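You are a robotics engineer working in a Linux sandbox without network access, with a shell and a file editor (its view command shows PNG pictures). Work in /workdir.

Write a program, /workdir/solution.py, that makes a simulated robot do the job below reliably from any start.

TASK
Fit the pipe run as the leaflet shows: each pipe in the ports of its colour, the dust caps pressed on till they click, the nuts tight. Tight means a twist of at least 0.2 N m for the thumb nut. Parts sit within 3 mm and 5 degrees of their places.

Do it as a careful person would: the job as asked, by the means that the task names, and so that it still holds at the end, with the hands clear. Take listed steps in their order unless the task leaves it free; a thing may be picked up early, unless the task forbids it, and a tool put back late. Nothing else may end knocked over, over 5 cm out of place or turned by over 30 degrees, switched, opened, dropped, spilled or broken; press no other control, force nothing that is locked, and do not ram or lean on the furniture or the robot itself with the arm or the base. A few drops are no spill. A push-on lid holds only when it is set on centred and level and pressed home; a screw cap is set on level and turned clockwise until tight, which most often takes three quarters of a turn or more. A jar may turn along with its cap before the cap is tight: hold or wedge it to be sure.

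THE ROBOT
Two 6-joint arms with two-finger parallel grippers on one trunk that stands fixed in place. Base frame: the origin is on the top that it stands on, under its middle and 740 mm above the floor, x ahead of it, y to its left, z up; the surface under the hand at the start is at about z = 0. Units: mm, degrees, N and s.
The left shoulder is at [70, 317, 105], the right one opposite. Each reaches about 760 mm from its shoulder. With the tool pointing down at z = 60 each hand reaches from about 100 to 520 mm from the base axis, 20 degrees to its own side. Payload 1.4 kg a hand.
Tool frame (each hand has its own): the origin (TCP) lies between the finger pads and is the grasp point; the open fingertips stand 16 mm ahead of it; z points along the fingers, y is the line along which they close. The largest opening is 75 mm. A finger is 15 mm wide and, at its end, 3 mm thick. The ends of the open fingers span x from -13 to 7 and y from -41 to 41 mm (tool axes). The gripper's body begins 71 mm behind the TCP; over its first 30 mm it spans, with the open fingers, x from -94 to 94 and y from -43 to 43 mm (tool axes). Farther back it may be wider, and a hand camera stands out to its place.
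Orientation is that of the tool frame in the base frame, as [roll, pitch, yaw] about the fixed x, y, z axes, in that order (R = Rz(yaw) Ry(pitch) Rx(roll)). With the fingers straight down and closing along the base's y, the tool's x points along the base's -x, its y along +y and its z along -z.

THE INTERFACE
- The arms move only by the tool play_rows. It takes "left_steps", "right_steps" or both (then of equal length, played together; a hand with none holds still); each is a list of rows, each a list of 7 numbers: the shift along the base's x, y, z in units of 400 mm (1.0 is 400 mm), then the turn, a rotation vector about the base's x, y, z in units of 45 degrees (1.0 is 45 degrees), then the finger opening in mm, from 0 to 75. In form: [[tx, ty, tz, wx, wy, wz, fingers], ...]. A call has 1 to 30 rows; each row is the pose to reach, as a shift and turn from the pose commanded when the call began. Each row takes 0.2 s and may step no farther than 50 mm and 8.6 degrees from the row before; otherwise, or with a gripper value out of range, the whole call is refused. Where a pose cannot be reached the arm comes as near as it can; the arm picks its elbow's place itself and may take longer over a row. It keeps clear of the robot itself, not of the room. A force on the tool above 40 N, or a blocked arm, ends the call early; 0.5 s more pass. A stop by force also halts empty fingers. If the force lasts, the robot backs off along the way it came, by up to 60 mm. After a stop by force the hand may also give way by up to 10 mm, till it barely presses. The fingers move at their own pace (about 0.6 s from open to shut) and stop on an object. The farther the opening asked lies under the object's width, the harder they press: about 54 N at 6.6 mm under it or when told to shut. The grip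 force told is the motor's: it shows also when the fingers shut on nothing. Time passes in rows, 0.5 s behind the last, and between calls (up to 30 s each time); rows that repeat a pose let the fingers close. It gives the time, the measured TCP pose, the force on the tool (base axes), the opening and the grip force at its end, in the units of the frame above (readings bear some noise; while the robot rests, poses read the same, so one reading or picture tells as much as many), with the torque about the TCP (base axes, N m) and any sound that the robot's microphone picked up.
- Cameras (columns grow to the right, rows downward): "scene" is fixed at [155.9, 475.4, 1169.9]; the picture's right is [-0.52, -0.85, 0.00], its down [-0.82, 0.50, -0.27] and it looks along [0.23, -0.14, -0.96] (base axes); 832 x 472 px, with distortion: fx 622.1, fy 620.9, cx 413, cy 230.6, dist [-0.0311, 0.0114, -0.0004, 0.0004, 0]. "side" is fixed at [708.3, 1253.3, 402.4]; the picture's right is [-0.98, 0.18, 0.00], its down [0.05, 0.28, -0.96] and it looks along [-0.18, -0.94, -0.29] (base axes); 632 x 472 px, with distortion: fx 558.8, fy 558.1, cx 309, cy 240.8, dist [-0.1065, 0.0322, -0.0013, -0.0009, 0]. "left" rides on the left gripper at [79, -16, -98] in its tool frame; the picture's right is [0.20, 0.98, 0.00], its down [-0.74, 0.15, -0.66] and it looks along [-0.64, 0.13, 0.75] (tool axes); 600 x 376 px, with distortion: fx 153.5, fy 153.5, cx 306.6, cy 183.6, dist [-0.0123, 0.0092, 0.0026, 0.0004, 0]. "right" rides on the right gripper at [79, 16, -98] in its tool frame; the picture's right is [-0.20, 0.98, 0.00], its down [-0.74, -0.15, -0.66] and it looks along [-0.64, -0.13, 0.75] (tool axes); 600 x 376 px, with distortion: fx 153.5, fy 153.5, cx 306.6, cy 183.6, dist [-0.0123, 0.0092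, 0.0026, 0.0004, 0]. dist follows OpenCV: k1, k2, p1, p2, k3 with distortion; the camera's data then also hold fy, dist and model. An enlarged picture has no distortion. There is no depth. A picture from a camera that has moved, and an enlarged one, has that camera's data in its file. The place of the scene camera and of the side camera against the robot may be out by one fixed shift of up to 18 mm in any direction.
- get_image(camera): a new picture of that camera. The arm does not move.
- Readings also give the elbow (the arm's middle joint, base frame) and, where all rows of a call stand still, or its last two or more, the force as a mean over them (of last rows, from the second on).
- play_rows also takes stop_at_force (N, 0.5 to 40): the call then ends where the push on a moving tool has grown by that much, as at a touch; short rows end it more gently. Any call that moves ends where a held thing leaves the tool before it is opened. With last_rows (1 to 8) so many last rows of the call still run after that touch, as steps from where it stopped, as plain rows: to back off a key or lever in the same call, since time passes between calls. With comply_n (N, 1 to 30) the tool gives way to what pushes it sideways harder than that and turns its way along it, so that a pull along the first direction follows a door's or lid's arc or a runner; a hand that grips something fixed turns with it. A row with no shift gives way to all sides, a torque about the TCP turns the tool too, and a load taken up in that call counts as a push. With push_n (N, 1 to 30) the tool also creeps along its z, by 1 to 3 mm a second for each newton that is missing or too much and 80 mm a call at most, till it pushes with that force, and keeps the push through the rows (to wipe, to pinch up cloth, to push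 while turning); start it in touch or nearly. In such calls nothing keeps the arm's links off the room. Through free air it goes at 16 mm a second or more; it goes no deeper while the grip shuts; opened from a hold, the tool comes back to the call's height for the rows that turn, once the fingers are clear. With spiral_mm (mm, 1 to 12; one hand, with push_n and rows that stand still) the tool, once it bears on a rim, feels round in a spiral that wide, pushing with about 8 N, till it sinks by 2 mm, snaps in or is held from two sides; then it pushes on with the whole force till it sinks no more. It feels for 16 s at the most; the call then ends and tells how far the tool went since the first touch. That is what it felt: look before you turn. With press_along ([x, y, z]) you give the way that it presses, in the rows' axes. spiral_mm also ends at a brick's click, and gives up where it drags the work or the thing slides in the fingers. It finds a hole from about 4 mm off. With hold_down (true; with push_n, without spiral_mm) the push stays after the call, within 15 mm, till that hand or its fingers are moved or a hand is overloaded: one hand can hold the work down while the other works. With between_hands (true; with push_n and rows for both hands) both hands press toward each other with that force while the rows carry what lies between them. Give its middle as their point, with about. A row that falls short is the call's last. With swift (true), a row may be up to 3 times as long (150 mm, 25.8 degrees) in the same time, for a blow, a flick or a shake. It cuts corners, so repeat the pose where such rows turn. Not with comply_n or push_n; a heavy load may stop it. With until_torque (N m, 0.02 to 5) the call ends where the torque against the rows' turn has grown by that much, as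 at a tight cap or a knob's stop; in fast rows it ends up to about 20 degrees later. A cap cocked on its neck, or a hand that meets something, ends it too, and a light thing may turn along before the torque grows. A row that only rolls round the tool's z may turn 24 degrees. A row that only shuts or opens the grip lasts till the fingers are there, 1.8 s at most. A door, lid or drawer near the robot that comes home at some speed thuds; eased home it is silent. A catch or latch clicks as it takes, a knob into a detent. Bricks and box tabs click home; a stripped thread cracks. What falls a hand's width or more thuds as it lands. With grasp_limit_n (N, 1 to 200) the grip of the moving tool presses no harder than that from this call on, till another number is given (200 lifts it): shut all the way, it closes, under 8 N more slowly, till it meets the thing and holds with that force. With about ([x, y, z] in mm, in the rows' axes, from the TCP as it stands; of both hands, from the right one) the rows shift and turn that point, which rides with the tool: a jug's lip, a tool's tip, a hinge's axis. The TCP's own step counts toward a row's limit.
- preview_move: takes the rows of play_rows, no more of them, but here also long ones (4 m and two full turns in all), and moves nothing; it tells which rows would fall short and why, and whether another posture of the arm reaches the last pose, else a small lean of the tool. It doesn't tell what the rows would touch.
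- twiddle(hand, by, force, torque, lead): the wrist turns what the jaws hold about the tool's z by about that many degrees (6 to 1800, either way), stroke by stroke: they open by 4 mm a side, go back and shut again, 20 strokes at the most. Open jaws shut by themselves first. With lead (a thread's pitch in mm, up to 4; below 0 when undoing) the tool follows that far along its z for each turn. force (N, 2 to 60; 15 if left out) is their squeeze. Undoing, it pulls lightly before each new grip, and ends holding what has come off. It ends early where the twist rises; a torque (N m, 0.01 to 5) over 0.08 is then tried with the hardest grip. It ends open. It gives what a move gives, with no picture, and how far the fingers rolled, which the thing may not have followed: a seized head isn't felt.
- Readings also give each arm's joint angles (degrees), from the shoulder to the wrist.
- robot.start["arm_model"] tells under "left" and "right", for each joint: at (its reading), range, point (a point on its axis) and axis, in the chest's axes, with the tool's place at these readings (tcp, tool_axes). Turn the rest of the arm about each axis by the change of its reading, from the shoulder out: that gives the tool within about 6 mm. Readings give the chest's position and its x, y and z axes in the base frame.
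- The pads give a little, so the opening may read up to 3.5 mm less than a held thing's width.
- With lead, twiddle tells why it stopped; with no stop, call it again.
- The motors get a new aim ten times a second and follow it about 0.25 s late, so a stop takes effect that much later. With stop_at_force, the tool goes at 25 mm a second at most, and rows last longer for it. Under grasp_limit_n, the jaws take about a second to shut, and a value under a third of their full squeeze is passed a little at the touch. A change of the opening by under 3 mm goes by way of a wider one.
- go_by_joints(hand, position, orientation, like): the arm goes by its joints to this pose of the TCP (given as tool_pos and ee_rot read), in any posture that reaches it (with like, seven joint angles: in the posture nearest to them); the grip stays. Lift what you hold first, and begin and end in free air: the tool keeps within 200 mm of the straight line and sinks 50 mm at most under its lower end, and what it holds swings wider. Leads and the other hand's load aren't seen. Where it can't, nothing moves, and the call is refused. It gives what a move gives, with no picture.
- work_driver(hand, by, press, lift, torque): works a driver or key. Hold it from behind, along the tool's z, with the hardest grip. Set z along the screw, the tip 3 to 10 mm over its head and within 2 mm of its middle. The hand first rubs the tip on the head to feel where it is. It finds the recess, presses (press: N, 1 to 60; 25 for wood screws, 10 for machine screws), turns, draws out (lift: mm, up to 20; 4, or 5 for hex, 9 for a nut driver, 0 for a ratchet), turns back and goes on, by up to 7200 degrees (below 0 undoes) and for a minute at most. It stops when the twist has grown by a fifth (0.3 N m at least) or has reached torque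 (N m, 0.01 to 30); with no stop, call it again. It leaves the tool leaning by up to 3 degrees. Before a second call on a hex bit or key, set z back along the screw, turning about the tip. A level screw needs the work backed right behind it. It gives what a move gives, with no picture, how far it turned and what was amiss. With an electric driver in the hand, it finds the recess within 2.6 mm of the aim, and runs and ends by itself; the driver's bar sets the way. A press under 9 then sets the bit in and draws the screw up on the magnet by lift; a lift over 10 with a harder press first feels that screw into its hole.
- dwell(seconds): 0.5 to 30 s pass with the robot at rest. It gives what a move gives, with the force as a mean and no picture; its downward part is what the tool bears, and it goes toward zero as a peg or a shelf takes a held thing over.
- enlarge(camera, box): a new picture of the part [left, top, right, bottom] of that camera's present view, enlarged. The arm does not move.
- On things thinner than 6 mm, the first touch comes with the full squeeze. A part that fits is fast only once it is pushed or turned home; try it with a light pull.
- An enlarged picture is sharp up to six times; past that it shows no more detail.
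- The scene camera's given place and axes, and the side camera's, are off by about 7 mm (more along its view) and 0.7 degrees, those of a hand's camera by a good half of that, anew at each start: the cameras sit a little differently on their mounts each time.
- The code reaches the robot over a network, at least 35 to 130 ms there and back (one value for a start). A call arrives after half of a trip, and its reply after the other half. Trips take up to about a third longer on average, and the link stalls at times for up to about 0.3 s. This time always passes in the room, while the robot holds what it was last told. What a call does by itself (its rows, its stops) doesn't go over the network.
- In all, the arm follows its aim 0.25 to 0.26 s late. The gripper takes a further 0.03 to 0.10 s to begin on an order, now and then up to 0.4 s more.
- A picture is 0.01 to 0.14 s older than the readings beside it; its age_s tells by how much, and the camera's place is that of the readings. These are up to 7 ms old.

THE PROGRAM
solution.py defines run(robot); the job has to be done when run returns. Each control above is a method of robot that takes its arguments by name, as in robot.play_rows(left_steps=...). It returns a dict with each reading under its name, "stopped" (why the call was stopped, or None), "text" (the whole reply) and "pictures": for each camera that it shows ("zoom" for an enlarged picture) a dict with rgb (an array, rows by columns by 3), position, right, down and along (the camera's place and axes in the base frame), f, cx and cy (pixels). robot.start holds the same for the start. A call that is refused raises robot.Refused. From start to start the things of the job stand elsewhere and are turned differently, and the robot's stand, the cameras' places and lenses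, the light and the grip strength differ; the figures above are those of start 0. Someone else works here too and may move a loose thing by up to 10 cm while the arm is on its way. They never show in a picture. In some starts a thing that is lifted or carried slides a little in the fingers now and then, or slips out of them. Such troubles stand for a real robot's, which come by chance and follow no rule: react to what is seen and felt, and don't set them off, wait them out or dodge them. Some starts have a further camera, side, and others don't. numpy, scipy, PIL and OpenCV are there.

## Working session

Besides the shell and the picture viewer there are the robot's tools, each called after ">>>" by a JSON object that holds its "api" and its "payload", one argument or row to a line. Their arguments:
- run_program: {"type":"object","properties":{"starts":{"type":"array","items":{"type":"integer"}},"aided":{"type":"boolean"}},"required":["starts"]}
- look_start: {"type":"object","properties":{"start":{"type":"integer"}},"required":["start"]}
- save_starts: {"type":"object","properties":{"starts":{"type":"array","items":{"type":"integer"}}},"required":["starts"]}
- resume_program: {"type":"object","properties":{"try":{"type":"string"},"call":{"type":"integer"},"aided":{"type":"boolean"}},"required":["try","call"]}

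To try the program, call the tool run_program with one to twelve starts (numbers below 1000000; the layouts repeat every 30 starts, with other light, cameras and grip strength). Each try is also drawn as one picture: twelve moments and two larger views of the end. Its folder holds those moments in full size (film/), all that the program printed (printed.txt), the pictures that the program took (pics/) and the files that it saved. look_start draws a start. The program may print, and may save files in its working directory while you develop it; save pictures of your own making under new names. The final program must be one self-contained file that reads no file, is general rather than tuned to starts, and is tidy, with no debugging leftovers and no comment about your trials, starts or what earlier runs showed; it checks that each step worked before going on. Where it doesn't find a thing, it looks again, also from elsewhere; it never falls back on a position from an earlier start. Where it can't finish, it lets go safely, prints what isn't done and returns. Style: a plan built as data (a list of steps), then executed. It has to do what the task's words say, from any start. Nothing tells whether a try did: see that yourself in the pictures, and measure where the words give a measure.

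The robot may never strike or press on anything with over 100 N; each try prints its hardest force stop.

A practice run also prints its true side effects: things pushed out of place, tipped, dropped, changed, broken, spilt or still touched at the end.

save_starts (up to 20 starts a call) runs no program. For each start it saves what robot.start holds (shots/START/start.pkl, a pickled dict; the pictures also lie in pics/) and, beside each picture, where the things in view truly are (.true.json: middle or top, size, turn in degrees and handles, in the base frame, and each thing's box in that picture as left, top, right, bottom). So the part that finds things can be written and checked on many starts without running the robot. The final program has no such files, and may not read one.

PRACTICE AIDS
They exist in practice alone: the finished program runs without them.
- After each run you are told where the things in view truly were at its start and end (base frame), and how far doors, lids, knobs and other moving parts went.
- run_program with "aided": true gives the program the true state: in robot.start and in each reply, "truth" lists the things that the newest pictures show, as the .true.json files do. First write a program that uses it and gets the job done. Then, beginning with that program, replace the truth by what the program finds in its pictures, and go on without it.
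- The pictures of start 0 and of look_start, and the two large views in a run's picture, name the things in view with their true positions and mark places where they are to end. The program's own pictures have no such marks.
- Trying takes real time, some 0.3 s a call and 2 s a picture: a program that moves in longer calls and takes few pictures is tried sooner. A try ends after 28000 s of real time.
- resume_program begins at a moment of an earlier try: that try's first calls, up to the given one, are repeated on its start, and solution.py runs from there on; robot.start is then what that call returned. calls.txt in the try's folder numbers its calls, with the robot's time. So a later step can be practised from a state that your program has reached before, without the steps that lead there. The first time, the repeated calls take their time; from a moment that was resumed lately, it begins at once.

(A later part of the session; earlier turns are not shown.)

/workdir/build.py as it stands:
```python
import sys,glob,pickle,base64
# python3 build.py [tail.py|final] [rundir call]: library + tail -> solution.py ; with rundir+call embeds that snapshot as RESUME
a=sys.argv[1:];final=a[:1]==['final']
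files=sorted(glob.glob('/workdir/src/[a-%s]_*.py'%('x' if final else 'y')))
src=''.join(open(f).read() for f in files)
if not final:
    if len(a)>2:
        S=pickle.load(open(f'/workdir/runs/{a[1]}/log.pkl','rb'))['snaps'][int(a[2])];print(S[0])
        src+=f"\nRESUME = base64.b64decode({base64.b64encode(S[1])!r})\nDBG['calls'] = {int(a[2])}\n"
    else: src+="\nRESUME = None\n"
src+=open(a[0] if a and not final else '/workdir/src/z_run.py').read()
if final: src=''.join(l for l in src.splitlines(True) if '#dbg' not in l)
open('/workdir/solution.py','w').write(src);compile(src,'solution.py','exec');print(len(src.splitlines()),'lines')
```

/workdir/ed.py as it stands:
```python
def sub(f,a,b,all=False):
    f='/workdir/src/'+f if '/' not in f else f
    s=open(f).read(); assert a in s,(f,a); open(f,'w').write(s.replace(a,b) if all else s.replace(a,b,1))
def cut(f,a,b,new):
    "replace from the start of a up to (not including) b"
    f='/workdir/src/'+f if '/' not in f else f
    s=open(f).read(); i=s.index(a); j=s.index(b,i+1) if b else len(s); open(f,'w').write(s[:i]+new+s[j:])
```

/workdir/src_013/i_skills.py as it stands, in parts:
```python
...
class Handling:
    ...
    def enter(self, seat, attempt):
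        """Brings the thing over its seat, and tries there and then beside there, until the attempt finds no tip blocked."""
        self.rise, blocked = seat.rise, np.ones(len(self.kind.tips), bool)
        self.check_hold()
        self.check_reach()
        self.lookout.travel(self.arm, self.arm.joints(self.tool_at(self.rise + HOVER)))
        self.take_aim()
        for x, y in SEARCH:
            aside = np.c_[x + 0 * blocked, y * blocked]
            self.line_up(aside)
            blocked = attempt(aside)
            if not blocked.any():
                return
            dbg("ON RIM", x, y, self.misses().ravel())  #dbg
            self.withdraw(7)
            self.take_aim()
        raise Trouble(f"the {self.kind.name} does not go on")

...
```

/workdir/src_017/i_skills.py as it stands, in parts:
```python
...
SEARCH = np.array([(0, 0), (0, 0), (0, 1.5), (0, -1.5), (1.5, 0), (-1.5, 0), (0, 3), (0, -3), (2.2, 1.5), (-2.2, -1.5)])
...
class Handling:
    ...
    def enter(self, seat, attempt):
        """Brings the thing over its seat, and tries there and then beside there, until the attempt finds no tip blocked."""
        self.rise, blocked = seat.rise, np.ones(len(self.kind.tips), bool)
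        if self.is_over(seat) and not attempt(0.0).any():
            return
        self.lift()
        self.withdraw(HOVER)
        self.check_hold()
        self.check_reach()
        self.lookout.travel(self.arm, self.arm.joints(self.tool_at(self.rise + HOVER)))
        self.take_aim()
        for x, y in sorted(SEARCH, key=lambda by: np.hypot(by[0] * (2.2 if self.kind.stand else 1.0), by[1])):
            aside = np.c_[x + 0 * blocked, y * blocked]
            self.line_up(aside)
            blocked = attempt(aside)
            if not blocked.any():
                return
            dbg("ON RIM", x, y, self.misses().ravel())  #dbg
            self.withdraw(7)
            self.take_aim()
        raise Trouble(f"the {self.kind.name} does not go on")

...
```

```bash
cd /workdir && cat src/h_plan.py
```

```text
# ---------------------------------------------------------------- choosing how to take a thing and where to put it

LOOK_FROM, LOOK_CLOSE, LIFT, HOVER = 50.0, 20.0, 28.0, 18.0
LONGEST_STROKE, STROKE_STEP = 195.0, 7.5


class Holds:
    """Every way in which one arm could hold a thing at some poses: a cost, with extra added, for each pose and each grip.

    The hand must be able to go up by rise, to draw back by back and to turn the thing by rolls.
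    Whether there is room for that is checked only on demand."""

    def __init__(self, space, grips, poses, extra=0.0, rise=LIFT, back=LOOK_FROM, rolls=()):
        self.space, self.grips, self.poses, self.moves = space, grips, poses, (rise, back, rolls)
        self.cost = extra + np.zeros((len(poses), len(grips.poses)))
        self.checked = np.zeros(self.cost.shape, bool)
        at = np.nonzero(np.isfinite(self.cost))
        tools, corners = poses[at[0]] @ grips.poses[at[1]], space.corners
        clear = (tools[:, 2, :3] @ corners[:, :3].T + tools[:, 2, 3:] - corners[:, 3]).min(1) > -1
        self.cost[at[0][~clear], at[1][~clear]] = np.inf
        at, tools = (at[0][clear], at[1][clear]), tools[clear]
        joints = self.stages(*at)
        room, steady = joint_room(joints).min(0), np.abs(joints - joints[0]).max((0, -1)) < 90
        reach = np.linalg.norm(tools[:, :2, 3] - arm_foot(space.arm.hand)[:2], axis=-1)
        cost = np.maximum(0, 12 - room) / 4 + (reach / 400) ** 2 + np.maximum(0, 180 - reach) / 15 + np.abs(joints[0, :, 5]) / 200
        for q in space.arm.bad_postures:
            cost += 5 * (np.abs(joints - q).max(-1) < 10).any(0)
        self.cost[at] += np.where((room > 1.5) & steady, cost, np.inf)

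    def stages(self, pose_index, grip_index):
        """The readings that the arm goes through with these holds."""
        (rise, back, rolls), T, held = self.moves, self.poses[pose_index], self.grips.poses[grip_index]
        tool = T @ held
        stages = [tool, backed(tool, back / 2), backed(tool, back), raised(tool, rise / 2), raised(tool, rise)]
        return self.space.arm.joints(np.array(stages + [T @ flat_pose(0, 0, 0, roll) @ held for roll in rolls]))

    def check(self, grip_index):
        """Adds the cost of a tight fit to the best pose for this grip, and tells whether that had been done before."""
        at = self.cost[:, grip_index].argmin(), grip_index
        if self.checked[at]:
            return True
        self.checked[at], least = True, np.inf
        for q in self.stages(*at):
            fingers, bulk, floor = self.space.gaps(q)
            least = min(least, fingers, bulk, 3 * floor)
            if min(fingers, bulk) < 0.5:
                self.cost[at] = np.inf
                break
        self.cost[at] += 0.7 * max(0.0, 7 - least)
        return False


class Carry:
    """The cheapest way, if under limit, for one arm to take a thing with one of some holds and to leave it with another."""

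    def __init__(self, thing, start, end, limit=np.inf):
        self.thing, self.arm, self.grips, self.cost = thing, start.space.arm, start.grips, np.inf
        total = self.grips.costs + start.cost.min(0) + end.cost.min(0)
        while total.min() < limit:
            best = total.argmin()
            if start.check(best) and end.check(best):
                self.cost, self.grip = total[best], self.grips.poses[best]
                self.turn = thing.kind.turns[start.cost[:, best].argmin()]
                self.goal = end.poses[end.cost[:, best].argmin()]
                return
            total[best] = self.grips.costs[best] + start.cost[:, best].min() + end.cost[:, best].min()


def free_spots(space, fixture, kind, count):
    """Some upright poses on the bench with room all round, each with a cost for a part that may fall or roll there."""
    chance, found = np.random.default_rng(count), []
    points = place(fixture.where(), np.c_[BENCH_AREA, np.zeros(len(BENCH_AREA))])
    reach = np.min([np.linalg.norm(points - arm_foot(hand), axis=1) for hand in SIDE], 0)
    points = points[(reach > 170) & (reach < 470) & (points[:, 0] > 60) & (BENCH_AREA[:, 1] > -270)]
    for x, y, _ in points[chance.integers(len(points), size=8 * count)]:
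        T = flat_pose(x, y, kind.stand, chance.uniform(0, 180))
        gap = space.obstacles.gap(place_balls(T, kind.balls), 80.0) if len(found) < count else 0.0
        if gap > 18:
            found.append((T, (80 - gap) / 8))
    return sorted(found, key=lambda spot: spot[1])


def spot_for_held(scene, fixture, thing, width):
    """The best pose on the bench at which the arm can let the thing go, held as it is."""
    kind, grips = thing.kind, Grips(width, LET_GO, [(inv(thing.pose), 0.0)])
    space, best, least = Space(scene, thing.parent, grips.opening, (thing,)), None, np.inf
    for T, cramped in free_spots(space, fixture, kind, 120):
        way = np.linalg.norm(T[:3, 3] - thing.where()[:3, 3]) / 200
        holds = Holds(space, grips, T @ kind.drops, kind.drop_costs[:, None] + way + cramped / 2)
        while holds.cost.min() < least:
            if holds.check(0):
                best, least = holds.poses[holds.cost.argmin()], holds.cost.min()
    if best is None:
        raise Trouble(f"no room to set the {kind.name} down")
    return best


class Planner:
    """Finds the best way to bring one thing to its seat, or with no seat out of the way, as if some others were gone."""

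    def __init__(self, scene, fixture, thing, caution, seat=None, without=()):
        self.scene, self.fixture, self.thing, self.kind, self.seat = scene, fixture, thing, thing.kind, seat
        self.caution = caution
        self.spaces = lru_cache(lambda opening: [Space(scene, arm, opening, (thing, *without), None, caution) for arm in scene.arms])
        self.neighbours = [t for t in scene.things if t.parent is None and t not in (fixture, thing, *without)]
        self.upright = np.where(self.kind.drop_costs < SPRAWL_COST, self.kind.drop_costs, np.inf)
        self.starts = self.holds_at(thing.where(), self.kind.families)
        self.ends = seat and [Holds(space, self.kind.grips, fixture.where() @ seat.pose @ self.kind.turns,
                                    np.where(self.kind.square, 0, np.inf), seat.rise + HOVER, LIFT, seat.rolls)
                              for space in self.spaces(self.kind.width + 2 * LET_GO)]
        self.direct = seat and self.cheapest(self.starts, self.ends)

    def holds_at(self, T, families):
        """The holds of each arm, first those of the first family."""
        return [Holds(space, grips, T @ self.kind.turns) for grips in families for space in self.spaces(grips.opening)]

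    def cheapest(self, starts, ends, limit=np.inf):
        return min((Carry(self.thing, start, end, limit) for start, end in zip(starts, ends)), key=lambda carry: carry.cost)

    def to_spot(self, all_starts, T, extra, limit):
        """The cheapest carry from these holds to a free spot, if under limit, with an extra cost for each way to let go there."""
        best = None
        for start in all_starts:
            wanted = extra[:, None] + start.grips.costs + start.cost.min(0) < limit
            if wanted.any():
                end = Holds(start.space, start.grips, T @ self.kind.drops, np.where(wanted, extra[:, None], np.inf))
                carry = Carry(self.thing, start, end, limit)
                if carry.cost < limit:
                    best, limit = carry, carry.cost
        return best

    def onward(self, T, carry, limit):
        """What it costs to go on from this spot after a carry to it: to the seat, or first to turn the thing further up."""
        if tilt_of(carry.goal) > 45:
            better = np.where(self.kind.drop_costs < SPRAWL_COST * round(tilt_of(carry.goal) / 90), self.kind.drop_costs, np.inf)
            carry = self.to_spot(self.holds_at(self.kind.tipped(carry.goal), self.kind.families[1:]), T, better, limit)
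            return carry.cost if carry else np.inf
        between = self.holds_at(T, [self.kind.grips])
        return self.cheapest(between, self.ends or between, limit).cost

    def relay(self):
        """The first carry of a way over a free spot, or None where that is no better than going straight."""
        first, limit = None, self.direct.cost - 7 if self.seat else np.inf
        if limit < 4 or np.isinf(self.cheapest(self.starts, self.starts).cost):
            return None
        for count, extra in ((60, self.upright), (180, self.upright), (120, self.kind.drop_costs)):
            for T, cramped in free_spots(self.starts[0].space, self.fixture, self.kind, count):
                there = self.to_spot(self.starts, T, extra + cramped * ((extra > 0) | (self.seat is None)), limit - 2)
                total = there.cost + self.onward(T, there, limit - there.cost) if there else np.inf
                if total < limit:
                    first, limit = there, total
            if np.isfinite(limit):
                break
        return first

    def near(self, thing):
        """How near another thing lies to the way that this one goes up from where it is and down onto its seat."""
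        way = [raised(self.thing.where(), by) for by in (20, 35, 50)]
        way += [raised(self.fixture.where() @ self.seat.pose, by) for by in np.linspace(0, self.seat.rise + HOVER, 8)]
        balls = np.vstack([place_balls(T, self.kind.balls) for T in way])
        return Obstacles([(thing.kind.solids, thing.where(), 0.0)]).gap(balls, 150.0)

    def hardship(self):
        """The cost of the easiest hold where the thing lies and of that at its seat; endless if the thing itself has no room."""
        if any(self.near(thing) < 1.5 for thing in self.neighbours):
            return np.inf
        return (self.cheapest(self.starts, self.starts).cost + self.cheapest(self.ends, self.ends).cost) / 2

    def clearing(self):
        """A carry that takes a neighbour out of the way, or None where that would not make things much easier."""
        def without(*others):
            return Planner(self.scene, self.fixture, self.thing, self.caution, self.seat, others).hardship()
        hardship = self.hardship()
        near = sorted((thing for thing in self.neighbours if self.near(thing) < 130), key=self.near)
        if hardship > 9 and near and without(*near) < hardship - 6:
            for thing in sorted(near, key=without):
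                carry = Planner(self.scene, self.fixture, thing, self.caution).relay()
                if carry:
                    return carry
        return None


def best_carry(scene, fixture, things, seat):
    """The carry to do now for the sake of one of these things, and whether it ends at the seat."""
    for caution in CAUTIONS:
        for planner in sorted((Planner(scene, fixture, thing, caution, seat) for thing in things), key=lambda p: p.direct.cost):
            first = planner.clearing() or planner.relay()
            dbg("plan", planner.kind.name, CAUTIONS.index(caution), "direct", planner.direct.arm.hand, planner.direct.cost, "first", first and (first.thing.kind.name, first.arm.hand, first.cost))  #dbg
            if first or np.isfinite(planner.direct.cost):
                return first or planner.direct, first is None
    raise Trouble(f"no way found to bring the {things[0].kind.name} to its place")


def best_stroke(space, kind, centre):
    """The tool's poses along the longest clockwise stroke, leaning little, that turns a nut at this pose, and its worth."""
    circle, best, most = centre @ np.array([flat_pose(0, 0, 0, -yaw) for yaw in np.arange(0, 360, STROKE_STEP)]), None, 0.0
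    for grip_pose, cost in sorted(zip(kind.grips.poses, kind.grips.costs), key=lambda each: each[1]):
        if most >= LONGEST_STROKE / (1 + cost / 3):
            break
        joints = space.arm.joints(circle @ grip_pose)
        free = np.array([joint_room(q) > 5 and space.gaps(q).min() > 3 for q in joints])
        onward = free & np.roll(free, -1) & (np.abs(np.roll(joints, -1, 0) - joints).max(1) < 20)
        behind = space.arm.joints(backed(circle @ grip_pose, LIFT))
        for first in np.nonzero(joint_room(behind) > 2)[0]:
            steps = min(np.argmin(np.r_[np.roll(onward, -first), False]), int(LONGEST_STROKE / STROKE_STEP))
            if steps * STROKE_STEP / (1 + cost / 3) > most and space.gaps(behind[first]).min() > 3:
                best, most = np.roll(circle, -first, 0)[:steps + 1] @ grip_pose, steps * STROKE_STEP / (1 + cost / 3)
    return best, most


class Seat:
    """Where a part ends up on the base plate, from how far above that it is guided, and what turns it needs room for."""

    def __init__(self, part, x, y, z, yaw, top, rolls=()):
        self.kind, self.pose, self.rolls = KINDS[part], flat_pose(x, y, z, yaw), rolls
        self.rise = top - place(self.pose, self.kind.tips)[0, 2]


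BLOCK_SEAT = {"black": PEDESTAL_TOP, "brown": PEDESTAL_TOP + 18, "cream": PEDESTAL_TOP + 42}
NUT_SEAT = BLOCK_SEAT["cream"] + BLOCK_HEIGHT["cream"]
CORNERS = [(-1, 1), (1, 1), (-1, -1), (1, -1)]


def cap_seats():
    return [Seat("cap", sx * NIPPLE[0], sy * NIPPLE[1], PORT_TOP, 0, NIPPLE_TOP) for sx, sy in CORNERS]


def block_seats(colour):
    return [Seat(colour, x, 0, BLOCK_SEAT[colour], 90, STUD_TOP) for x in (-STUD[0], STUD[0])]


def pipe_seats(*colours):
    return [Seat(c, 0, PORTS[c][1], PORT_FLOOR + pipe_height(c), 0, PORT_TOP) for c in colours]


def nut_seats():
    return [Seat("nut", sx * STUD[0], sy * STUD[1], NUT_SEAT, 0, STUD_TOP, (-30, -60)) for sx, sy in CORNERS]
```

```bash
cd /workdir && python3 - <<'E'
from ed import *
sub('src/i_skills.py',"for x, y in sorted(SEARCH, key=lambda by: np.hypot(by[0] * (2.2 if self.kind.stand else 1.0), by[1])):","for x, y in SEARCH:")
E
grep -n "in SEARCH" src/i_skills.py; python3 build.py && (timeout 400 python3 t21.py 0 9 2>&1 | tail -8)
```

```text
207:        for x, y in SEARCH:
2757 lines
0 1788.4000000001859 874 44.17172288894653 []
9 1586.800000000165 710 51.51849365234375 []
```

```bash
cd /workdir && python3 build.py && rm -rf src_018 && cp -r src src_018
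```

```text
2757 lines
```

>>> {"api": "run_program", "payload": {
  "starts": [0,9,2,5,7,8,10,11,12,19,30,39]
}}

```text
start 0: the program ran to its end; ended at 1623 s after 1037 calls; force stops 0; side effects: none; picture: runs/018_start0/film.png
truly, at the start (base frame, mm): red banded pipe middle [626.0, 333.0, 23.0], turned -127.0 degrees; yellow banded pipe middle [681.0, 480.0, 27.0], turned -45.0 degrees; blue banded pipe middle [707.0, 506.0, 27.0], turned -45.0 degrees; green banded pipe middle [786.0, 585.0, 39.0], turned -45.0 degrees; purple banded pipe middle [759.0, 559.0, 39.0], turned -45.0 degrees; black clamp block middle [348.0, 188.0, 9.0], turned -140.0 degrees; black clamp block middle [371.0, -112.0, 9.0], turned -158.0 degrees; brown clamp block middle [196.0, 65.0, 12.0], turned 42.0 degrees; brown clamp block middle [371.0, 70.0, 12.0], turned -133.0 degrees; cream clamp block middle [190.0, 269.0, 8.0], turned 30.0 degrees; cream clamp block middle [443.0, 135.0, 8.0], turned 135.0 degrees; thumb nut middle [260.0, 416.0, 10.0], turned -60.0 degrees; thumb nut middle [307.0, -171.0, 10.0], turned -145.0 degrees; thumb nut middle [135.0, -69.0, 10.0], turned 145.0 degrees; thumb nut middle [252.0, 134.0, 10.0], turned -100.0 degrees; dust cap middle [122.0, 374.0, 9.0], turned -9.0 degrees
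truly, at the end (base frame, mm): red banded pipe middle [464.0, 355.0, 43.0], turned -135.0 degrees; yellow banded pipe middle [485.0, 334.0, 43.0], turned 45.0 degrees; blue banded pipe middle [506.0, 313.0, 43.0], turned 45.0 degrees; green banded pipe middle [786.0, 585.0, 39.0], turned -45.0 degrees; purple banded pipe middle [497.0, 324.0, 55.0], turned 45.0 degrees; black clamp block middle [454.0, 302.0, 49.0], turned -135.0 degrees; black clamp block middle [517.0, 366.0, 49.0], turned -135.0 degrees; brown clamp block middle [518.0, 366.0, 70.0], turned 45.0 degrees; brown clamp block middle [454.0, 302.0, 70.0], turned -135.0 degrees; cream clamp block middle [190.0, 269.0, 8.0], turned 30.0 degrees; cream clamp block middle [443.0, 135.0, 8.0], turned 135.0 degrees; thumb nut middle [260.0, 416.0, 10.0], turned -60.0 degrees; thumb nut middle [307.0, -171.0, 10.0], turned -145.0 degrees; thumb nut middle [135.0, -69.0, 10.0], turned 145.0 degrees; thumb nut middle [252.0, 134.0, 10.0], turned -100.0 degrees; dust cap middle [338.0, 273.0, 43.0], turned -124.0 degrees
Stopped, since no green pipe was found.
Not done: plug in the long pipes; lay the cream blocks; tighten the thumb nuts.
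12 1622.6 393 2345 7

start 9: the program ran to its end; ended at 2237 s after 1283 calls; force stops 0; side effects: none; picture: runs/018_start9/film.png
truly, at the start (base frame, mm): red banded pipe middle [248.0, 618.0, 23.0], turned -159.0 degrees; yellow banded pipe middle [342.0, 371.0, 27.0], turned 0.0 degrees; blue banded pipe middle [330.0, 269.0, 25.0], turned 148.0 degrees; green banded pipe middle [342.0, 519.0, 39.0], turned 0.0 degrees; purple banded pipe middle [342.0, 482.0, 39.0], turned 0.0 degrees; black clamp block middle [424.0, -410.0, 9.0], turned 116.0 degrees; black clamp block middle [470.0, -109.0, 9.0], turned 88.0 degrees; brown clamp block middle [249.0, -378.0, 12.0], turned 1.0 degrees; brown clamp block middle [589.0, -217.0, 12.0], turned -90.0 degrees; cream clamp block middle [125.0, 0.0, 8.0], turned -13.0 degrees; cream clamp block middle [310.0, -167.0, 8.0], turned 120.0 degrees; thumb nut middle [451.0, -301.0, 10.0], turned -65.0 degrees; thumb nut middle [195.0, 109.0, 10.0], turned 67.0 degrees; thumb nut middle [444.0, -47.0, 10.0], turned -66.0 degrees; thumb nut middle [346.0, -67.0, 10.0], turned -50.0 degrees; dust cap middle [337.0, -288.0, 9.0], turned -2.0 degrees
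truly, at the end (base frame, mm): red banded pipe middle [277.0, 130.0, 43.0], turned 90.0 degrees; yellow banded pipe middle [307.0, 131.0, 43.0], turned -90.0 degrees; blue banded pipe middle [337.0, 131.0, 43.0], turned 90.0 degrees; green banded pipe middle [292.0, 131.0, 55.0], turned -90.0 degrees; purple banded pipe middle [322.0, 131.0, 55.0], turned -90.0 degrees; black clamp block middle [307.0, 85.0, 49.0], turned 90.0 degrees; black clamp block middle [307.0, 175.0, 49.0], turned 90.0 degrees; brown clamp block middle [308.0, 174.0, 70.0], turned 90.0 degrees; brown clamp block middle [308.0, 84.0, 70.0], turned -90.0 degrees; cream clamp block middle [308.0, 176.0, 90.0], turned 90.0 degrees; cream clamp block middle [307.0, 85.0, 90.0], turned 90.0 degrees; thumb nut middle [251.0, 85.0, 108.0], turned -17.0 degrees; thumb nut middle [363.0, 175.0, 108.0], turned -54.0 degrees; thumb nut middle [251.0, 175.0, 108.0], turned -29.0 degrees; thumb nut middle [363.0, 85.0, 108.0], turned -2.0 degrees; dust cap middle [246.0, -18.0, 43.0], turned 48.0 degrees
The pipe run is fitted.
19 2237.4 308 3136 2

start 2: the program ran to its end; ended at 2074 s after 1148 calls; force stops 0; side effects: none; picture: runs/018_start2/film.png
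truly, at the start (base frame, mm): red banded pipe middle [342.0, 95.0, 27.0], turned 0.0 degrees; yellow banded pipe middle [343.0, -41.0, 23.0], turned 174.0 degrees; blue banded pipe middle [342.0, 58.0, 27.0], turned 0.0 degrees; green banded pipe middle [342.0, 169.0, 39.0], turned 0.0 degrees; purple banded pipe middle [342.0, 132.0, 39.0], turned 0.0 degrees; black clamp block middle [204.0, -662.0, 9.0], turned -88.0 degrees; black clamp block middle [416.0, -499.0, 9.0], turned -28.0 degrees; brown clamp block middle [218.0, -466.0, 12.0], turned 45.0 degrees; brown clamp block middle [544.0, -615.0, 12.0], turned -39.0 degrees; cream clamp block middle [140.0, -561.0, 8.0], turned -99.0 degrees; cream clamp block middle [312.0, -510.0, 8.0], turned -8.0 degrees; thumb nut middle [454.0, -640.0, 10.0], turned 44.0 degrees; thumb nut middle [416.0, -760.0, 10.0], turned 134.0 degrees; thumb nut middle [322.0, -639.0, 10.0], turned -77.0 degrees; thumb nut middle [432.0, -325.0, 10.0], turned 32.0 degrees; dust cap middle [384.0, -704.0, 9.0], turned 5.0 degrees
truly, at the end (base frame, mm): red banded pipe middle [277.0, -220.0, 43.0], turned 90.0 degrees; yellow banded pipe middle [307.0, -219.0, 43.0], turned -90.0 degrees; blue banded pipe middle [337.0, -220.0, 43.0], turned -90.0 degrees; green banded pipe middle [292.0, -220.0, 55.0], turned -90.0 degrees; purple banded pipe middle [322.0, -220.0, 55.0], turned -90.0 degrees; black clamp block middle [307.0, -175.0, 49.0], turned -90.0 degrees; black clamp block middle [307.0, -265.0, 49.0], turned 90.0 degrees; brown clamp block middle [307.0, -176.0, 70.0], turned 90.0 degrees; brown clamp block middle [307.0, -265.0, 70.0], turned -90.0 degrees; cream clamp block middle [307.0, -176.0, 90.0], turned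 -90.0 degrees; cream clamp block middle [307.0, -266.0, 90.0], turned 90.0 degrees; thumb nut middle [251.0, -175.0, 108.0], turned 90.0 degrees; thumb nut middle [251.0, -265.0, 108.0], turned 151.0 degrees; thumb nut middle [363.0, -265.0, 108.0], turned -50.0 degrees; thumb nut middle [363.0, -175.0, 108.0], turned -53.0 degrees; dust cap middle [246.0, -72.0, 43.0], turned 105.0 degrees
The pipe run is fitted.
19 2074.3 256 2901 2

start 5: the program ran to its end; ended at 2133 s after 1161 calls; force stops 0; side effects: none; picture: runs/018_start5/film.png
truly, at the start (base frame, mm): red banded pipe middle [326.0, 159.0, 24.0], turned -12.0 degrees; yellow banded pipe middle [342.0, 221.0, 27.0], turned 0.0 degrees; blue banded pipe middle [342.0, 258.0, 27.0], turned 0.0 degrees; green banded pipe middle [342.0, 369.0, 39.0], turned 0.0 degrees; purple banded pipe middle [342.0, 332.0, 39.0], turned 0.0 degrees; black clamp block middle [435.0, -21.0, 9.0], turned -174.0 degrees; black clamp block middle [423.0, -248.0, 9.0], turned -90.0 degrees; brown clamp block middle [318.0, -349.0, 12.0], turned 171.0 degrees; brown clamp block middle [449.0, -292.0, 12.0], turned -85.0 degrees; cream clamp block middle [154.0, -490.0, 8.0], turned 28.0 degrees; cream clamp block middle [72.0, -131.0, 8.0], turned -60.0 degrees; thumb nut middle [443.0, -161.0, 10.0], turned 71.0 degrees; thumb nut middle [122.0, -232.0, 10.0], turned -27.0 degrees; thumb nut middle [245.0, -254.0, 10.0], turned -93.0 degrees; thumb nut middle [525.0, -395.0, 10.0], turned -108.0 degrees; dust cap middle [444.0, -208.0, 9.0], turned -123.0 degrees
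truly, at the end (base frame, mm): red banded pipe middle [277.0, -20.0, 43.0], turned -90.0 degrees; yellow banded pipe middle [307.0, -19.0, 43.0], turned -90.0 degrees; blue banded pipe middle [337.0, -20.0, 43.0], turned -90.0 degrees; green banded pipe middle [292.0, -20.0, 55.0], turned -90.0 degrees; purple banded pipe middle [322.0, -20.0, 55.0], turned -90.0 degrees; black clamp block middle [307.0, 26.0, 49.0], turned -90.0 degrees; black clamp block middle [307.0, -66.0, 49.0], turned -90.0 degrees; brown clamp block middle [307.0, -66.0, 70.0], turned 90.0 degrees; brown clamp block middle [307.0, 25.0, 70.0], turned -90.0 degrees; cream clamp block middle [307.0, -65.0, 90.0], turned 90.0 degrees; cream clamp block middle [308.0, 26.0, 90.0], turned 90.0 degrees; thumb nut middle [363.0, -65.0, 108.0], turned 71.0 degrees; thumb nut middle [251.0, -65.0, 108.0], turned 131.0 degrees; thumb nut middle [363.0, 25.0, 108.0], turned -45.0 degrees; thumb nut middle [251.0, 25.0, 108.0], turned -60.0 degrees; dust cap middle [246.0, -168.0, 43.0], turned -162.0 degrees
The pipe run is fitted.
19 2132.6 251 2988 1

start 7: the program ran to its end; ended at 2273 s after 1252 calls; force stops 0; side effects: none; picture: runs/018_start7/film.png
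truly, at the start (base frame, mm): red banded pipe middle [238.0, 790.0, 23.0], turned -170.0 degrees; yellow banded pipe middle [342.0, 521.0, 27.0], turned 0.0 degrees; blue banded pipe middle [439.0, 374.0, 23.0], turned 75.0 degrees; green banded pipe middle [342.0, 669.0, 39.0], turned 0.0 degrees; purple banded pipe middle [342.0, 632.0, 39.0], turned 0.0 degrees; black clamp block middle [147.0, -12.0, 9.0], turned -110.0 degrees; black clamp block middle [419.0, 110.0, 9.0], turned -175.0 degrees; brown clamp block middle [356.0, -249.0, 12.0], turned -173.0 degrees; brown clamp block middle [459.0, -6.0, 12.0], turned -94.0 degrees; cream clamp block middle [278.0, -64.0, 8.0], turned 2.0 degrees; cream clamp block middle [410.0, -65.0, 8.0], turned -80.0 degrees; thumb nut middle [155.0, 277.0, 10.0], turned -94.0 degrees; thumb nut middle [173.0, 95.0, 10.0], turned -52.0 degrees; thumb nut middle [125.0, -186.0, 10.0], turned -87.0 degrees; thumb nut middle [265.0, -175.0, 10.0], turned -170.0 degrees; dust cap middle [404.0, -121.0, 9.0], turned 128.0 degrees
truly, at the end (base frame, mm): red banded pipe middle [277.0, 281.0, 43.0], turned 90.0 degrees; yellow banded pipe middle [307.0, 279.0, 43.0], turned -90.0 degrees; blue banded pipe middle [337.0, 280.0, 43.0], turned -90.0 degrees; green banded pipe middle [292.0, 280.0, 55.0], turned -90.0 degrees; purple banded pipe middle [322.0, 280.0, 55.0], turned -90.0 degrees; black clamp block middle [307.0, 235.0, 49.0], turned -90.0 degrees; black clamp block middle [307.0, 325.0, 49.0], turned -90.0 degrees; brown clamp block middle [307.0, 235.0, 70.0], turned -90.0 degrees; brown clamp block middle [308.0, 324.0, 70.0], turned -90.0 degrees; cream clamp block middle [308.0, 325.0, 90.0], turned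 90.0 degrees; cream clamp block middle [306.0, 235.0, 90.0], turned -90.0 degrees; thumb nut middle [251.0, 235.0, 108.0], turned -154.0 degrees; thumb nut middle [363.0, 325.0, 108.0], turned -6.0 degrees; thumb nut middle [251.0, 325.0, 108.0], turned 2.0 degrees; thumb nut middle [363.0, 235.0, 108.0], turned -95.0 degrees; dust cap middle [368.0, 428.0, 43.0], turned -163.0 degrees
The pipe run is fitted.
19 2273.4 296 3165 3

start 8: the program ran to its end; ended at 2423 s after 1273 calls; force stops 0; side effects: none; picture: runs/018_start8/film.png
truly, at the start (base frame, mm): red banded pipe middle [342.0, 395.0, 27.0], turned 0.0 degrees; yellow banded pipe middle [342.0, 321.0, 27.0], turned 0.0 degrees; blue banded pipe middle [342.0, 358.0, 27.0], turned 0.0 degrees; green banded pipe middle [342.0, 469.0, 39.0], turned 0.0 degrees; purple banded pipe middle [342.0, 432.0, 39.0], turned 0.0 degrees; black clamp block middle [265.0, -149.0, 9.0], turned -90.0 degrees; black clamp block middle [422.0, -166.0, 9.0], turned -86.0 degrees; brown clamp block middle [189.0, -197.0, 12.0], turned -94.0 degrees; brown clamp block middle [412.0, -352.0, 12.0], turned -111.0 degrees; cream clamp block middle [343.0, -528.0, 8.0], turned -112.0 degrees; cream clamp block middle [490.0, -237.0, 8.0], turned -96.0 degrees; thumb nut middle [234.0, -411.0, 10.0], turned 113.0 degrees; thumb nut middle [586.0, -170.0, 10.0], turned -9.0 degrees; thumb nut middle [300.0, -366.0, 10.0], turned 46.0 degrees; thumb nut middle [173.0, -372.0, 10.0], turned -38.0 degrees; dust cap middle [304.0, -192.0, 9.0], turned 69.0 degrees
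truly, at the end (base frame, mm): red banded pipe middle [277.0, 80.0, 43.0], turned -90.0 degrees; yellow banded pipe middle [307.0, 80.0, 43.0], turned -90.0 degrees; blue banded pipe middle [337.0, 80.0, 43.0], turned -90.0 degrees; green banded pipe middle [292.0, 81.0, 55.0], turned -90.0 degrees; purple banded pipe middle [322.0, 80.0, 55.0], turned -90.0 degrees; black clamp block middle [307.0, 125.0, 49.0], turned 90.0 degrees; black clamp block middle [307.0, 34.0, 49.0], turned -90.0 degrees; brown clamp block middle [307.0, 124.0, 70.0], turned 90.0 degrees; brown clamp block middle [308.0, 35.0, 70.0], turned -90.0 degrees; cream clamp block middle [307.0, 125.0, 90.0], turned -90.0 degrees; cream clamp block middle [307.0, 34.0, 90.0], turned -90.0 degrees; thumb nut middle [363.0, 125.0, 108.0], turned -137.0 degrees; thumb nut middle [251.0, 125.0, 108.0], turned -50.0 degrees; thumb nut middle [363.0, 35.0, 108.0], turned 42.0 degrees; thumb nut middle [251.0, 35.0, 108.0], turned 92.0 degrees; dust cap middle [246.0, 228.0, 43.0], turned 138.0 degrees
The pipe run is fitted.
19 2422.7 301 3269 4

start 10: the program ran to its end; ended at 907 s after 681 calls; force stops 0; side effects: none; picture: runs/018_start10/film.png
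truly, at the start (base frame, mm): red banded pipe middle [256.0, -88.0, 25.0], turned -146.0 degrees; yellow banded pipe middle [356.0, 229.0, 23.0], turned -18.0 degrees; blue banded pipe middle [342.0, 58.0, 27.0], turned 0.0 degrees; green banded pipe middle [342.0, 169.0, 39.0], turned 0.0 degrees; purple banded pipe middle [342.0, 132.0, 39.0], turned 0.0 degrees; black clamp block middle [154.0, -432.0, 9.0], turned -100.0 degrees; black clamp block middle [496.0, -735.0, 9.0], turned 61.0 degrees; brown clamp block middle [257.0, -502.0, 12.0], turned -90.0 degrees; brown clamp block middle [432.0, -421.0, 12.0], turned 156.0 degrees; cream clamp block middle [72.0, -584.0, 8.0], turned 180.0 degrees; cream clamp block middle [322.0, -567.0, 8.0], turned -97.0 degrees; thumb nut middle [156.0, -367.0, 10.0], turned -117.0 degrees; thumb nut middle [266.0, -627.0, 10.0], turned -135.0 degrees; thumb nut middle [362.0, -650.0, 10.0], turned 116.0 degrees; thumb nut middle [464.0, -646.0, 10.0], turned 36.0 degrees; dust cap middle [281.0, -681.0, 9.0], turned 141.0 degrees
truly, at the end (base frame, mm): red banded pipe middle [277.0, -220.0, 43.0], turned 90.0 degrees; yellow banded pipe middle [307.0, -220.0, 43.0], turned -90.0 degrees; blue banded pipe middle [337.0, -220.0, 43.0], turned -90.0 degrees; green banded pipe middle [292.0, -221.0, 55.0], turned -90.0 degrees; purple banded pipe middle [322.0, -220.0, 55.0], turned -90.0 degrees; black clamp block middle [306.0, -176.0, 49.0], turned -90.0 degrees; black clamp block middle [307.0, -264.0, 49.0], turned 90.0 degrees; brown clamp block middle [307.0, -175.0, 70.0], turned -90.0 degrees; brown clamp block middle [307.0, -265.0, 70.0], turned 90.0 degrees; cream clamp block middle [307.0, -176.0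, 90.0], turned -90.0 degrees; cream clamp block middle [322.0, -567.0, 8.0], turned -97.0 degrees; thumb nut middle [156.0, -367.0, 10.0], turned -117.0 degrees; thumb nut middle [266.0, -627.0, 10.0], turned -135.0 degrees; thumb nut middle [362.0, -650.0, 10.0], turned 116.0 degrees; thumb nut middle [464.0, -646.0, 10.0], turned 36.0 degrees; dust cap middle [246.0, -72.0, 43.0], turned -49.0 degrees
Stopped, since no way found to bring the cream block to its place.
Not done: lay the cream blocks; tighten the thumb nuts.
14 907.2 203 1394 3

start 11: the program ran to its end; ended at 2056 s after 1177 calls; force stops 0; side effects: none; picture: runs/018_start11/film.png
truly, at the start (base frame, mm): red banded pipe middle [331.0, 858.0, 23.0], turned 22.0 degrees; yellow banded pipe middle [241.0, 496.0, 25.0], turned 53.0 degrees; blue banded pipe middle [342.0, 658.0, 27.0], turned 0.0 degrees; green banded pipe middle [342.0, 769.0, 39.0], turned 0.0 degrees; purple banded pipe middle [342.0, 732.0, 39.0], turned 0.0 degrees; black clamp block middle [261.0, 143.0, 9.0], turned -89.0 degrees; black clamp block middle [446.0, 139.0, 9.0], turned -89.0 degrees; brown clamp block middle [36.0, 136.0, 12.0], turned -131.0 degrees; brown clamp block middle [447.0, 97.0, 12.0], turned -91.0 degrees; cream clamp block middle [214.0, 13.0, 8.0], turned -14.0 degrees; cream clamp block middle [409.0, -45.0, 8.0], turned 95.0 degrees; thumb nut middle [321.0, -117.0, 10.0], turned -31.0 degrees; thumb nut middle [176.0, -101.0, 10.0], turned 115.0 degrees; thumb nut middle [585.0, 14.0, 10.0], turned 141.0 degrees; thumb nut middle [185.0, 283.0, 10.0], turned -3.0 degrees; dust cap middle [180.0, 237.0, 9.0], turned 118.0 degrees
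truly, at the end (base frame, mm): red banded pipe middle [277.0, 380.0, 43.0], turned 90.0 degrees; yellow banded pipe middle [307.0, 380.0, 43.0], turned 90.0 degrees; blue banded pipe middle [337.0, 380.0, 43.0], turned -90.0 degrees; green banded pipe middle [292.0, 379.0, 55.0], turned -90.0 degrees; purple banded pipe middle [322.0, 380.0, 55.0], turned 90.0 degrees; black clamp block middle [307.0, 425.0, 49.0], turned -90.0 degrees; black clamp block middle [307.0, 335.0, 49.0], turned -90.0 degrees; brown clamp block middle [308.0, 425.0, 70.0], turned -90.0 degrees; brown clamp block middle [307.0, 335.0, 70.0], turned -90.0 degrees; cream clamp block middle [307.0, 426.0, 90.0], turned 90.0 degrees; cream clamp block middle [307.0, 335.0, 90.0], turned 90.0 degrees; thumb nut middle [363.0, 335.0, 108.0], turned 36.0 degrees; thumb nut middle [363.0, 425.0, 108.0], turned 165.0 degrees; thumb nut middle [251.0, 425.0, 108.0], turned 173.0 degrees; thumb nut middle [251.0, 335.0, 108.0], turned 75.0 degrees; dust cap middle [246.0, 528.0, 43.0], turned 153.0 degrees
The pipe run is fitted.
19 2055.9 262 3014 1

start 12: the program ran to its end; ended at 2175 s after 1163 calls; force stops 0; side effects: none; picture: runs/018_start12/film.png
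truly, at the start (base frame, mm): red banded pipe middle [333.0, 681.0, 23.0], turned 5.0 degrees; yellow banded pipe middle [442.0, 178.0, 23.0], turned -99.0 degrees; blue banded pipe middle [342.0, 458.0, 27.0], turned 0.0 degrees; green banded pipe middle [342.0, 569.0, 39.0], turned 0.0 degrees; purple banded pipe middle [342.0, 532.0, 39.0], turned 0.0 degrees; black clamp block middle [159.0, -359.0, 9.0], turned -11.0 degrees; black clamp block middle [393.0, -17.0, 9.0], turned -90.0 degrees; brown clamp block middle [274.0, -349.0, 12.0], turned 57.0 degrees; brown clamp block middle [403.0, -91.0, 12.0], turned 93.0 degrees; cream clamp block middle [132.0, 15.0, 8.0], turned -57.0 degrees; cream clamp block middle [396.0, -176.0, 8.0], turned -58.0 degrees; thumb nut middle [280.0, -265.0, 10.0], turned 91.0 degrees; thumb nut middle [565.0, -209.0, 10.0], turned 116.0 degrees; thumb nut middle [531.0, -348.0, 10.0], turned 78.0 degrees; thumb nut middle [171.0, -81.0, 10.0], turned 61.0 degrees; dust cap middle [248.0, -116.0, 9.0], turned 63.0 degrees
truly, at the end (base frame, mm): red banded pipe middle [277.0, 180.0, 43.0], turned -90.0 degrees; yellow banded pipe middle [307.0, 180.0, 43.0], turned -90.0 degrees; blue banded pipe middle [337.0, 180.0, 43.0], turned -90.0 degrees; green banded pipe middle [292.0, 180.0, 55.0], turned -90.0 degrees; purple banded pipe middle [322.0, 180.0, 55.0], turned -90.0 degrees; black clamp block middle [307.0, 136.0, 49.0], turned 90.0 degrees; black clamp block middle [307.0, 225.0, 49.0], turned -90.0 degrees; brown clamp block middle [308.0, 134.0, 70.0], turned 90.0 degrees; brown clamp block middle [307.0, 225.0, 70.0], turned 90.0 degrees; cream clamp block middle [306.0, 226.0, 90.0], turned 90.0 degrees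; cream clamp block middle [307.0, 134.0, 90.0], turned -90.0 degrees; thumb nut middle [363.0, 135.0, 108.0], turned 102.0 degrees; thumb nut middle [251.0, 135.0, 108.0], turned 163.0 degrees; thumb nut middle [251.0, 225.0, 108.0], turned 145.0 degrees; thumb nut middle [363.0, 225.0, 108.0], turned 102.0 degrees; dust cap middle [368.0, 32.0, 43.0], turned 174.0 degrees
The pipe run is fitted.
19 2174.6 264 3000 1

start 19: the program ran to its end; ended at 2091 s after 1204 calls; force stops 0; side effects: none; picture: runs/018_start19/film.png
truly, at the start (base frame, mm): red banded pipe middle [342.0, 395.0, 27.0], turned 0.0 degrees; yellow banded pipe middle [342.0, 321.0, 27.0], turned 0.0 degrees; blue banded pipe middle [342.0, 358.0, 27.0], turned 0.0 degrees; green banded pipe middle [342.0, 469.0, 39.0], turned 0.0 degrees; purple banded pipe middle [342.0, 432.0, 39.0], turned 0.0 degrees; black clamp block middle [426.0, 2.0, 9.0], turned -1.0 degrees; black clamp block middle [545.0, -305.0, 9.0], turned -119.0 degrees; brown clamp block middle [149.0, -61.0, 12.0], turned -40.0 degrees; brown clamp block middle [492.0, -180.0, 12.0], turned -95.0 degrees; cream clamp block middle [212.0, -192.0, 8.0], turned -47.0 degrees; cream clamp block middle [422.0, -500.0, 8.0], turned -58.0 degrees; thumb nut middle [104.0, -154.0, 10.0], turned -16.0 degrees; thumb nut middle [164.0, -388.0, 10.0], turned -77.0 degrees; thumb nut middle [527.0, -416.0, 10.0], turned -52.0 degrees; thumb nut middle [243.0, -278.0, 10.0], turned 9.0 degrees; dust cap middle [382.0, -300.0, 9.0], turned 21.0 degrees
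truly, at the end (base frame, mm): red banded pipe middle [277.0, 81.0, 43.0], turned -90.0 degrees; yellow banded pipe middle [307.0, 80.0, 43.0], turned -90.0 degrees; blue banded pipe middle [337.0, 80.0, 43.0], turned -90.0 degrees; green banded pipe middle [292.0, 80.0, 55.0], turned -90.0 degrees; purple banded pipe middle [322.0, 80.0, 55.0], turned -90.0 degrees; black clamp block middle [307.0, 126.0, 49.0], turned 90.0 degrees; black clamp block middle [307.0, 34.0, 49.0], turned -90.0 degrees; brown clamp block middle [308.0, 125.0, 70.0], turned 90.0 degrees; brown clamp block middle [308.0, 35.0, 70.0], turned -90.0 degrees; cream clamp block middle [307.0, 126.0, 90.0], turned 90.0 degrees; cream clamp block middle [308.0, 34.0, 90.0], turned -90.0 degrees; thumb nut middle [363.0, 125.0, 108.0], turned 29.0 degrees; thumb nut middle [251.0, 35.0, 108.0], turned -70.0 degrees; thumb nut middle [251.0, 125.0, 108.0], turned 17.0 degrees; thumb nut middle [363.0, 35.0, 108.0], turned 58.0 degrees; dust cap middle [368.0, -68.0, 43.0], turned -18.0 degrees
The pipe run is fitted.
19 2091.2 266 2947 1

start 30: the program ran to its end; ended at 2346 s after 1404 calls; force stops 0; side effects: none; picture: runs/018_start30/film.png
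truly, at the start (base frame, mm): red banded pipe middle [626.0, 333.0, 23.0], turned -127.0 degrees; yellow banded pipe middle [681.0, 480.0, 27.0], turned -45.0 degrees; blue banded pipe middle [707.0, 506.0, 27.0], turned -45.0 degrees; green banded pipe middle [786.0, 585.0, 39.0], turned -45.0 degrees; purple banded pipe middle [759.0, 559.0, 39.0], turned -45.0 degrees; black clamp block middle [348.0, 188.0, 9.0], turned -140.0 degrees; black clamp block middle [371.0, -112.0, 9.0], turned -158.0 degrees; brown clamp block middle [196.0, 65.0, 12.0], turned 42.0 degrees; brown clamp block middle [371.0, 70.0, 12.0], turned -133.0 degrees; cream clamp block middle [190.0, 269.0, 8.0], turned 30.0 degrees; cream clamp block middle [443.0, 135.0, 8.0], turned 135.0 degrees; thumb nut middle [260.0, 416.0, 10.0], turned -60.0 degrees; thumb nut middle [307.0, -171.0, 10.0], turned -145.0 degrees; thumb nut middle [135.0, -69.0, 10.0], turned 145.0 degrees; thumb nut middle [252.0, 134.0, 10.0], turned -100.0 degrees; dust cap middle [122.0, 374.0, 9.0], turned -9.0 degrees
truly, at the end (base frame, mm): red banded pipe middle [464.0, 356.0, 43.0], turned -135.0 degrees; yellow banded pipe middle [485.0, 334.0, 43.0], turned 45.0 degrees; blue banded pipe middle [507.0, 314.0, 43.0], turned 45.0 degrees; green banded pipe middle [475.0, 346.0, 55.0], turned 45.0 degrees; purple banded pipe middle [496.0, 324.0, 55.0], turned 45.0 degrees; black clamp block middle [453.0, 302.0, 49.0], turned -135.0 degrees; black clamp block middle [517.0, 366.0, 49.0], turned -136.0 degrees; brown clamp block middle [517.0, 366.0, 70.0], turned 45.0 degrees; brown clamp block middle [453.0, 303.0, 70.0], turned -135.0 degrees; cream clamp block middle [453.0, 303.0, 90.0], turned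 45.0 degrees; cream clamp block middle [517.0, 366.0, 90.0], turned 45.0 degrees; thumb nut middle [494.0, 263.0, 108.0], turned -111.0 degrees; thumb nut middle [414.0, 342.0, 108.0], turned -97.0 degrees; thumb nut middle [478.0, 406.0, 108.0], turned -138.0 degrees; thumb nut middle [557.0, 327.0, 108.0], turned -60.0 degrees; dust cap middle [338.0, 273.0, 43.0], turned -119.0 degrees
The pipe run is fitted.
19 2346.4 282 3234 2

start 39: the program ran to its end; ended at 2575 s after 1380 calls; force stops 0; side effects: none; picture: runs/018_start39/film.png
truly, at the start (base frame, mm): red banded pipe middle [248.0, 618.0, 23.0], turned -159.0 degrees; yellow banded pipe middle [342.0, 371.0, 27.0], turned 0.0 degrees; blue banded pipe middle [330.0, 269.0, 25.0], turned 148.0 degrees; green banded pipe middle [342.0, 519.0, 39.0], turned 0.0 degrees; purple banded pipe middle [342.0, 482.0, 39.0], turned 0.0 degrees; black clamp block middle [424.0, -410.0, 9.0], turned 116.0 degrees; black clamp block middle [470.0, -109.0, 9.0], turned 88.0 degrees; brown clamp block middle [249.0, -378.0, 12.0], turned 1.0 degrees; brown clamp block middle [589.0, -217.0, 12.0], turned -90.0 degrees; cream clamp block middle [125.0, 0.0, 8.0], turned -13.0 degrees; cream clamp block middle [310.0, -167.0, 8.0], turned 120.0 degrees; thumb nut middle [451.0, -301.0, 10.0], turned -65.0 degrees; thumb nut middle [195.0, 109.0, 10.0], turned 67.0 degrees; thumb nut middle [444.0, -47.0, 10.0], turned -66.0 degrees; thumb nut middle [346.0, -67.0, 10.0], turned -50.0 degrees; dust cap middle [337.0, -288.0, 9.0], turned -2.0 degrees
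truly, at the end (base frame, mm): red banded pipe middle [277.0, 130.0, 43.0], turned 90.0 degrees; yellow banded pipe middle [307.0, 130.0, 43.0], turned -90.0 degrees; blue banded pipe middle [337.0, 130.0, 43.0], turned 90.0 degrees; green banded pipe middle [292.0, 130.0, 55.0], turned -90.0 degrees; purple banded pipe middle [322.0, 130.0, 55.0], turned -90.0 degrees; black clamp block middle [307.0, 85.0, 49.0], turned 90.0 degrees; black clamp block middle [306.0, 176.0, 49.0], turned 90.0 degrees; brown clamp block middle [307.0, 175.0, 70.0], turned 90.0 degrees; brown clamp block middle [307.0, 84.0, 70.0], turned -90.0 degrees; cream clamp block middle [307.0, 176.0, 90.0], turned 90.0 degrees; cream clamp block middle [307.0, 85.0, 90.0], turned 90.0 degrees; thumb nut middle [251.0, 85.0, 108.0], turned -16.0 degrees; thumb nut middle [363.0, 175.0, 108.0], turned -54.0 degrees; thumb nut middle [251.0, 175.0, 108.0], turned -76.0 degrees; thumb nut middle [363.0, 85.0, 108.0], turned -1.0 degrees; dust cap middle [246.0, -18.0, 43.0], turned 48.0 degrees
The pipe run is fitted.
19 2574.7 340 3434 5
```

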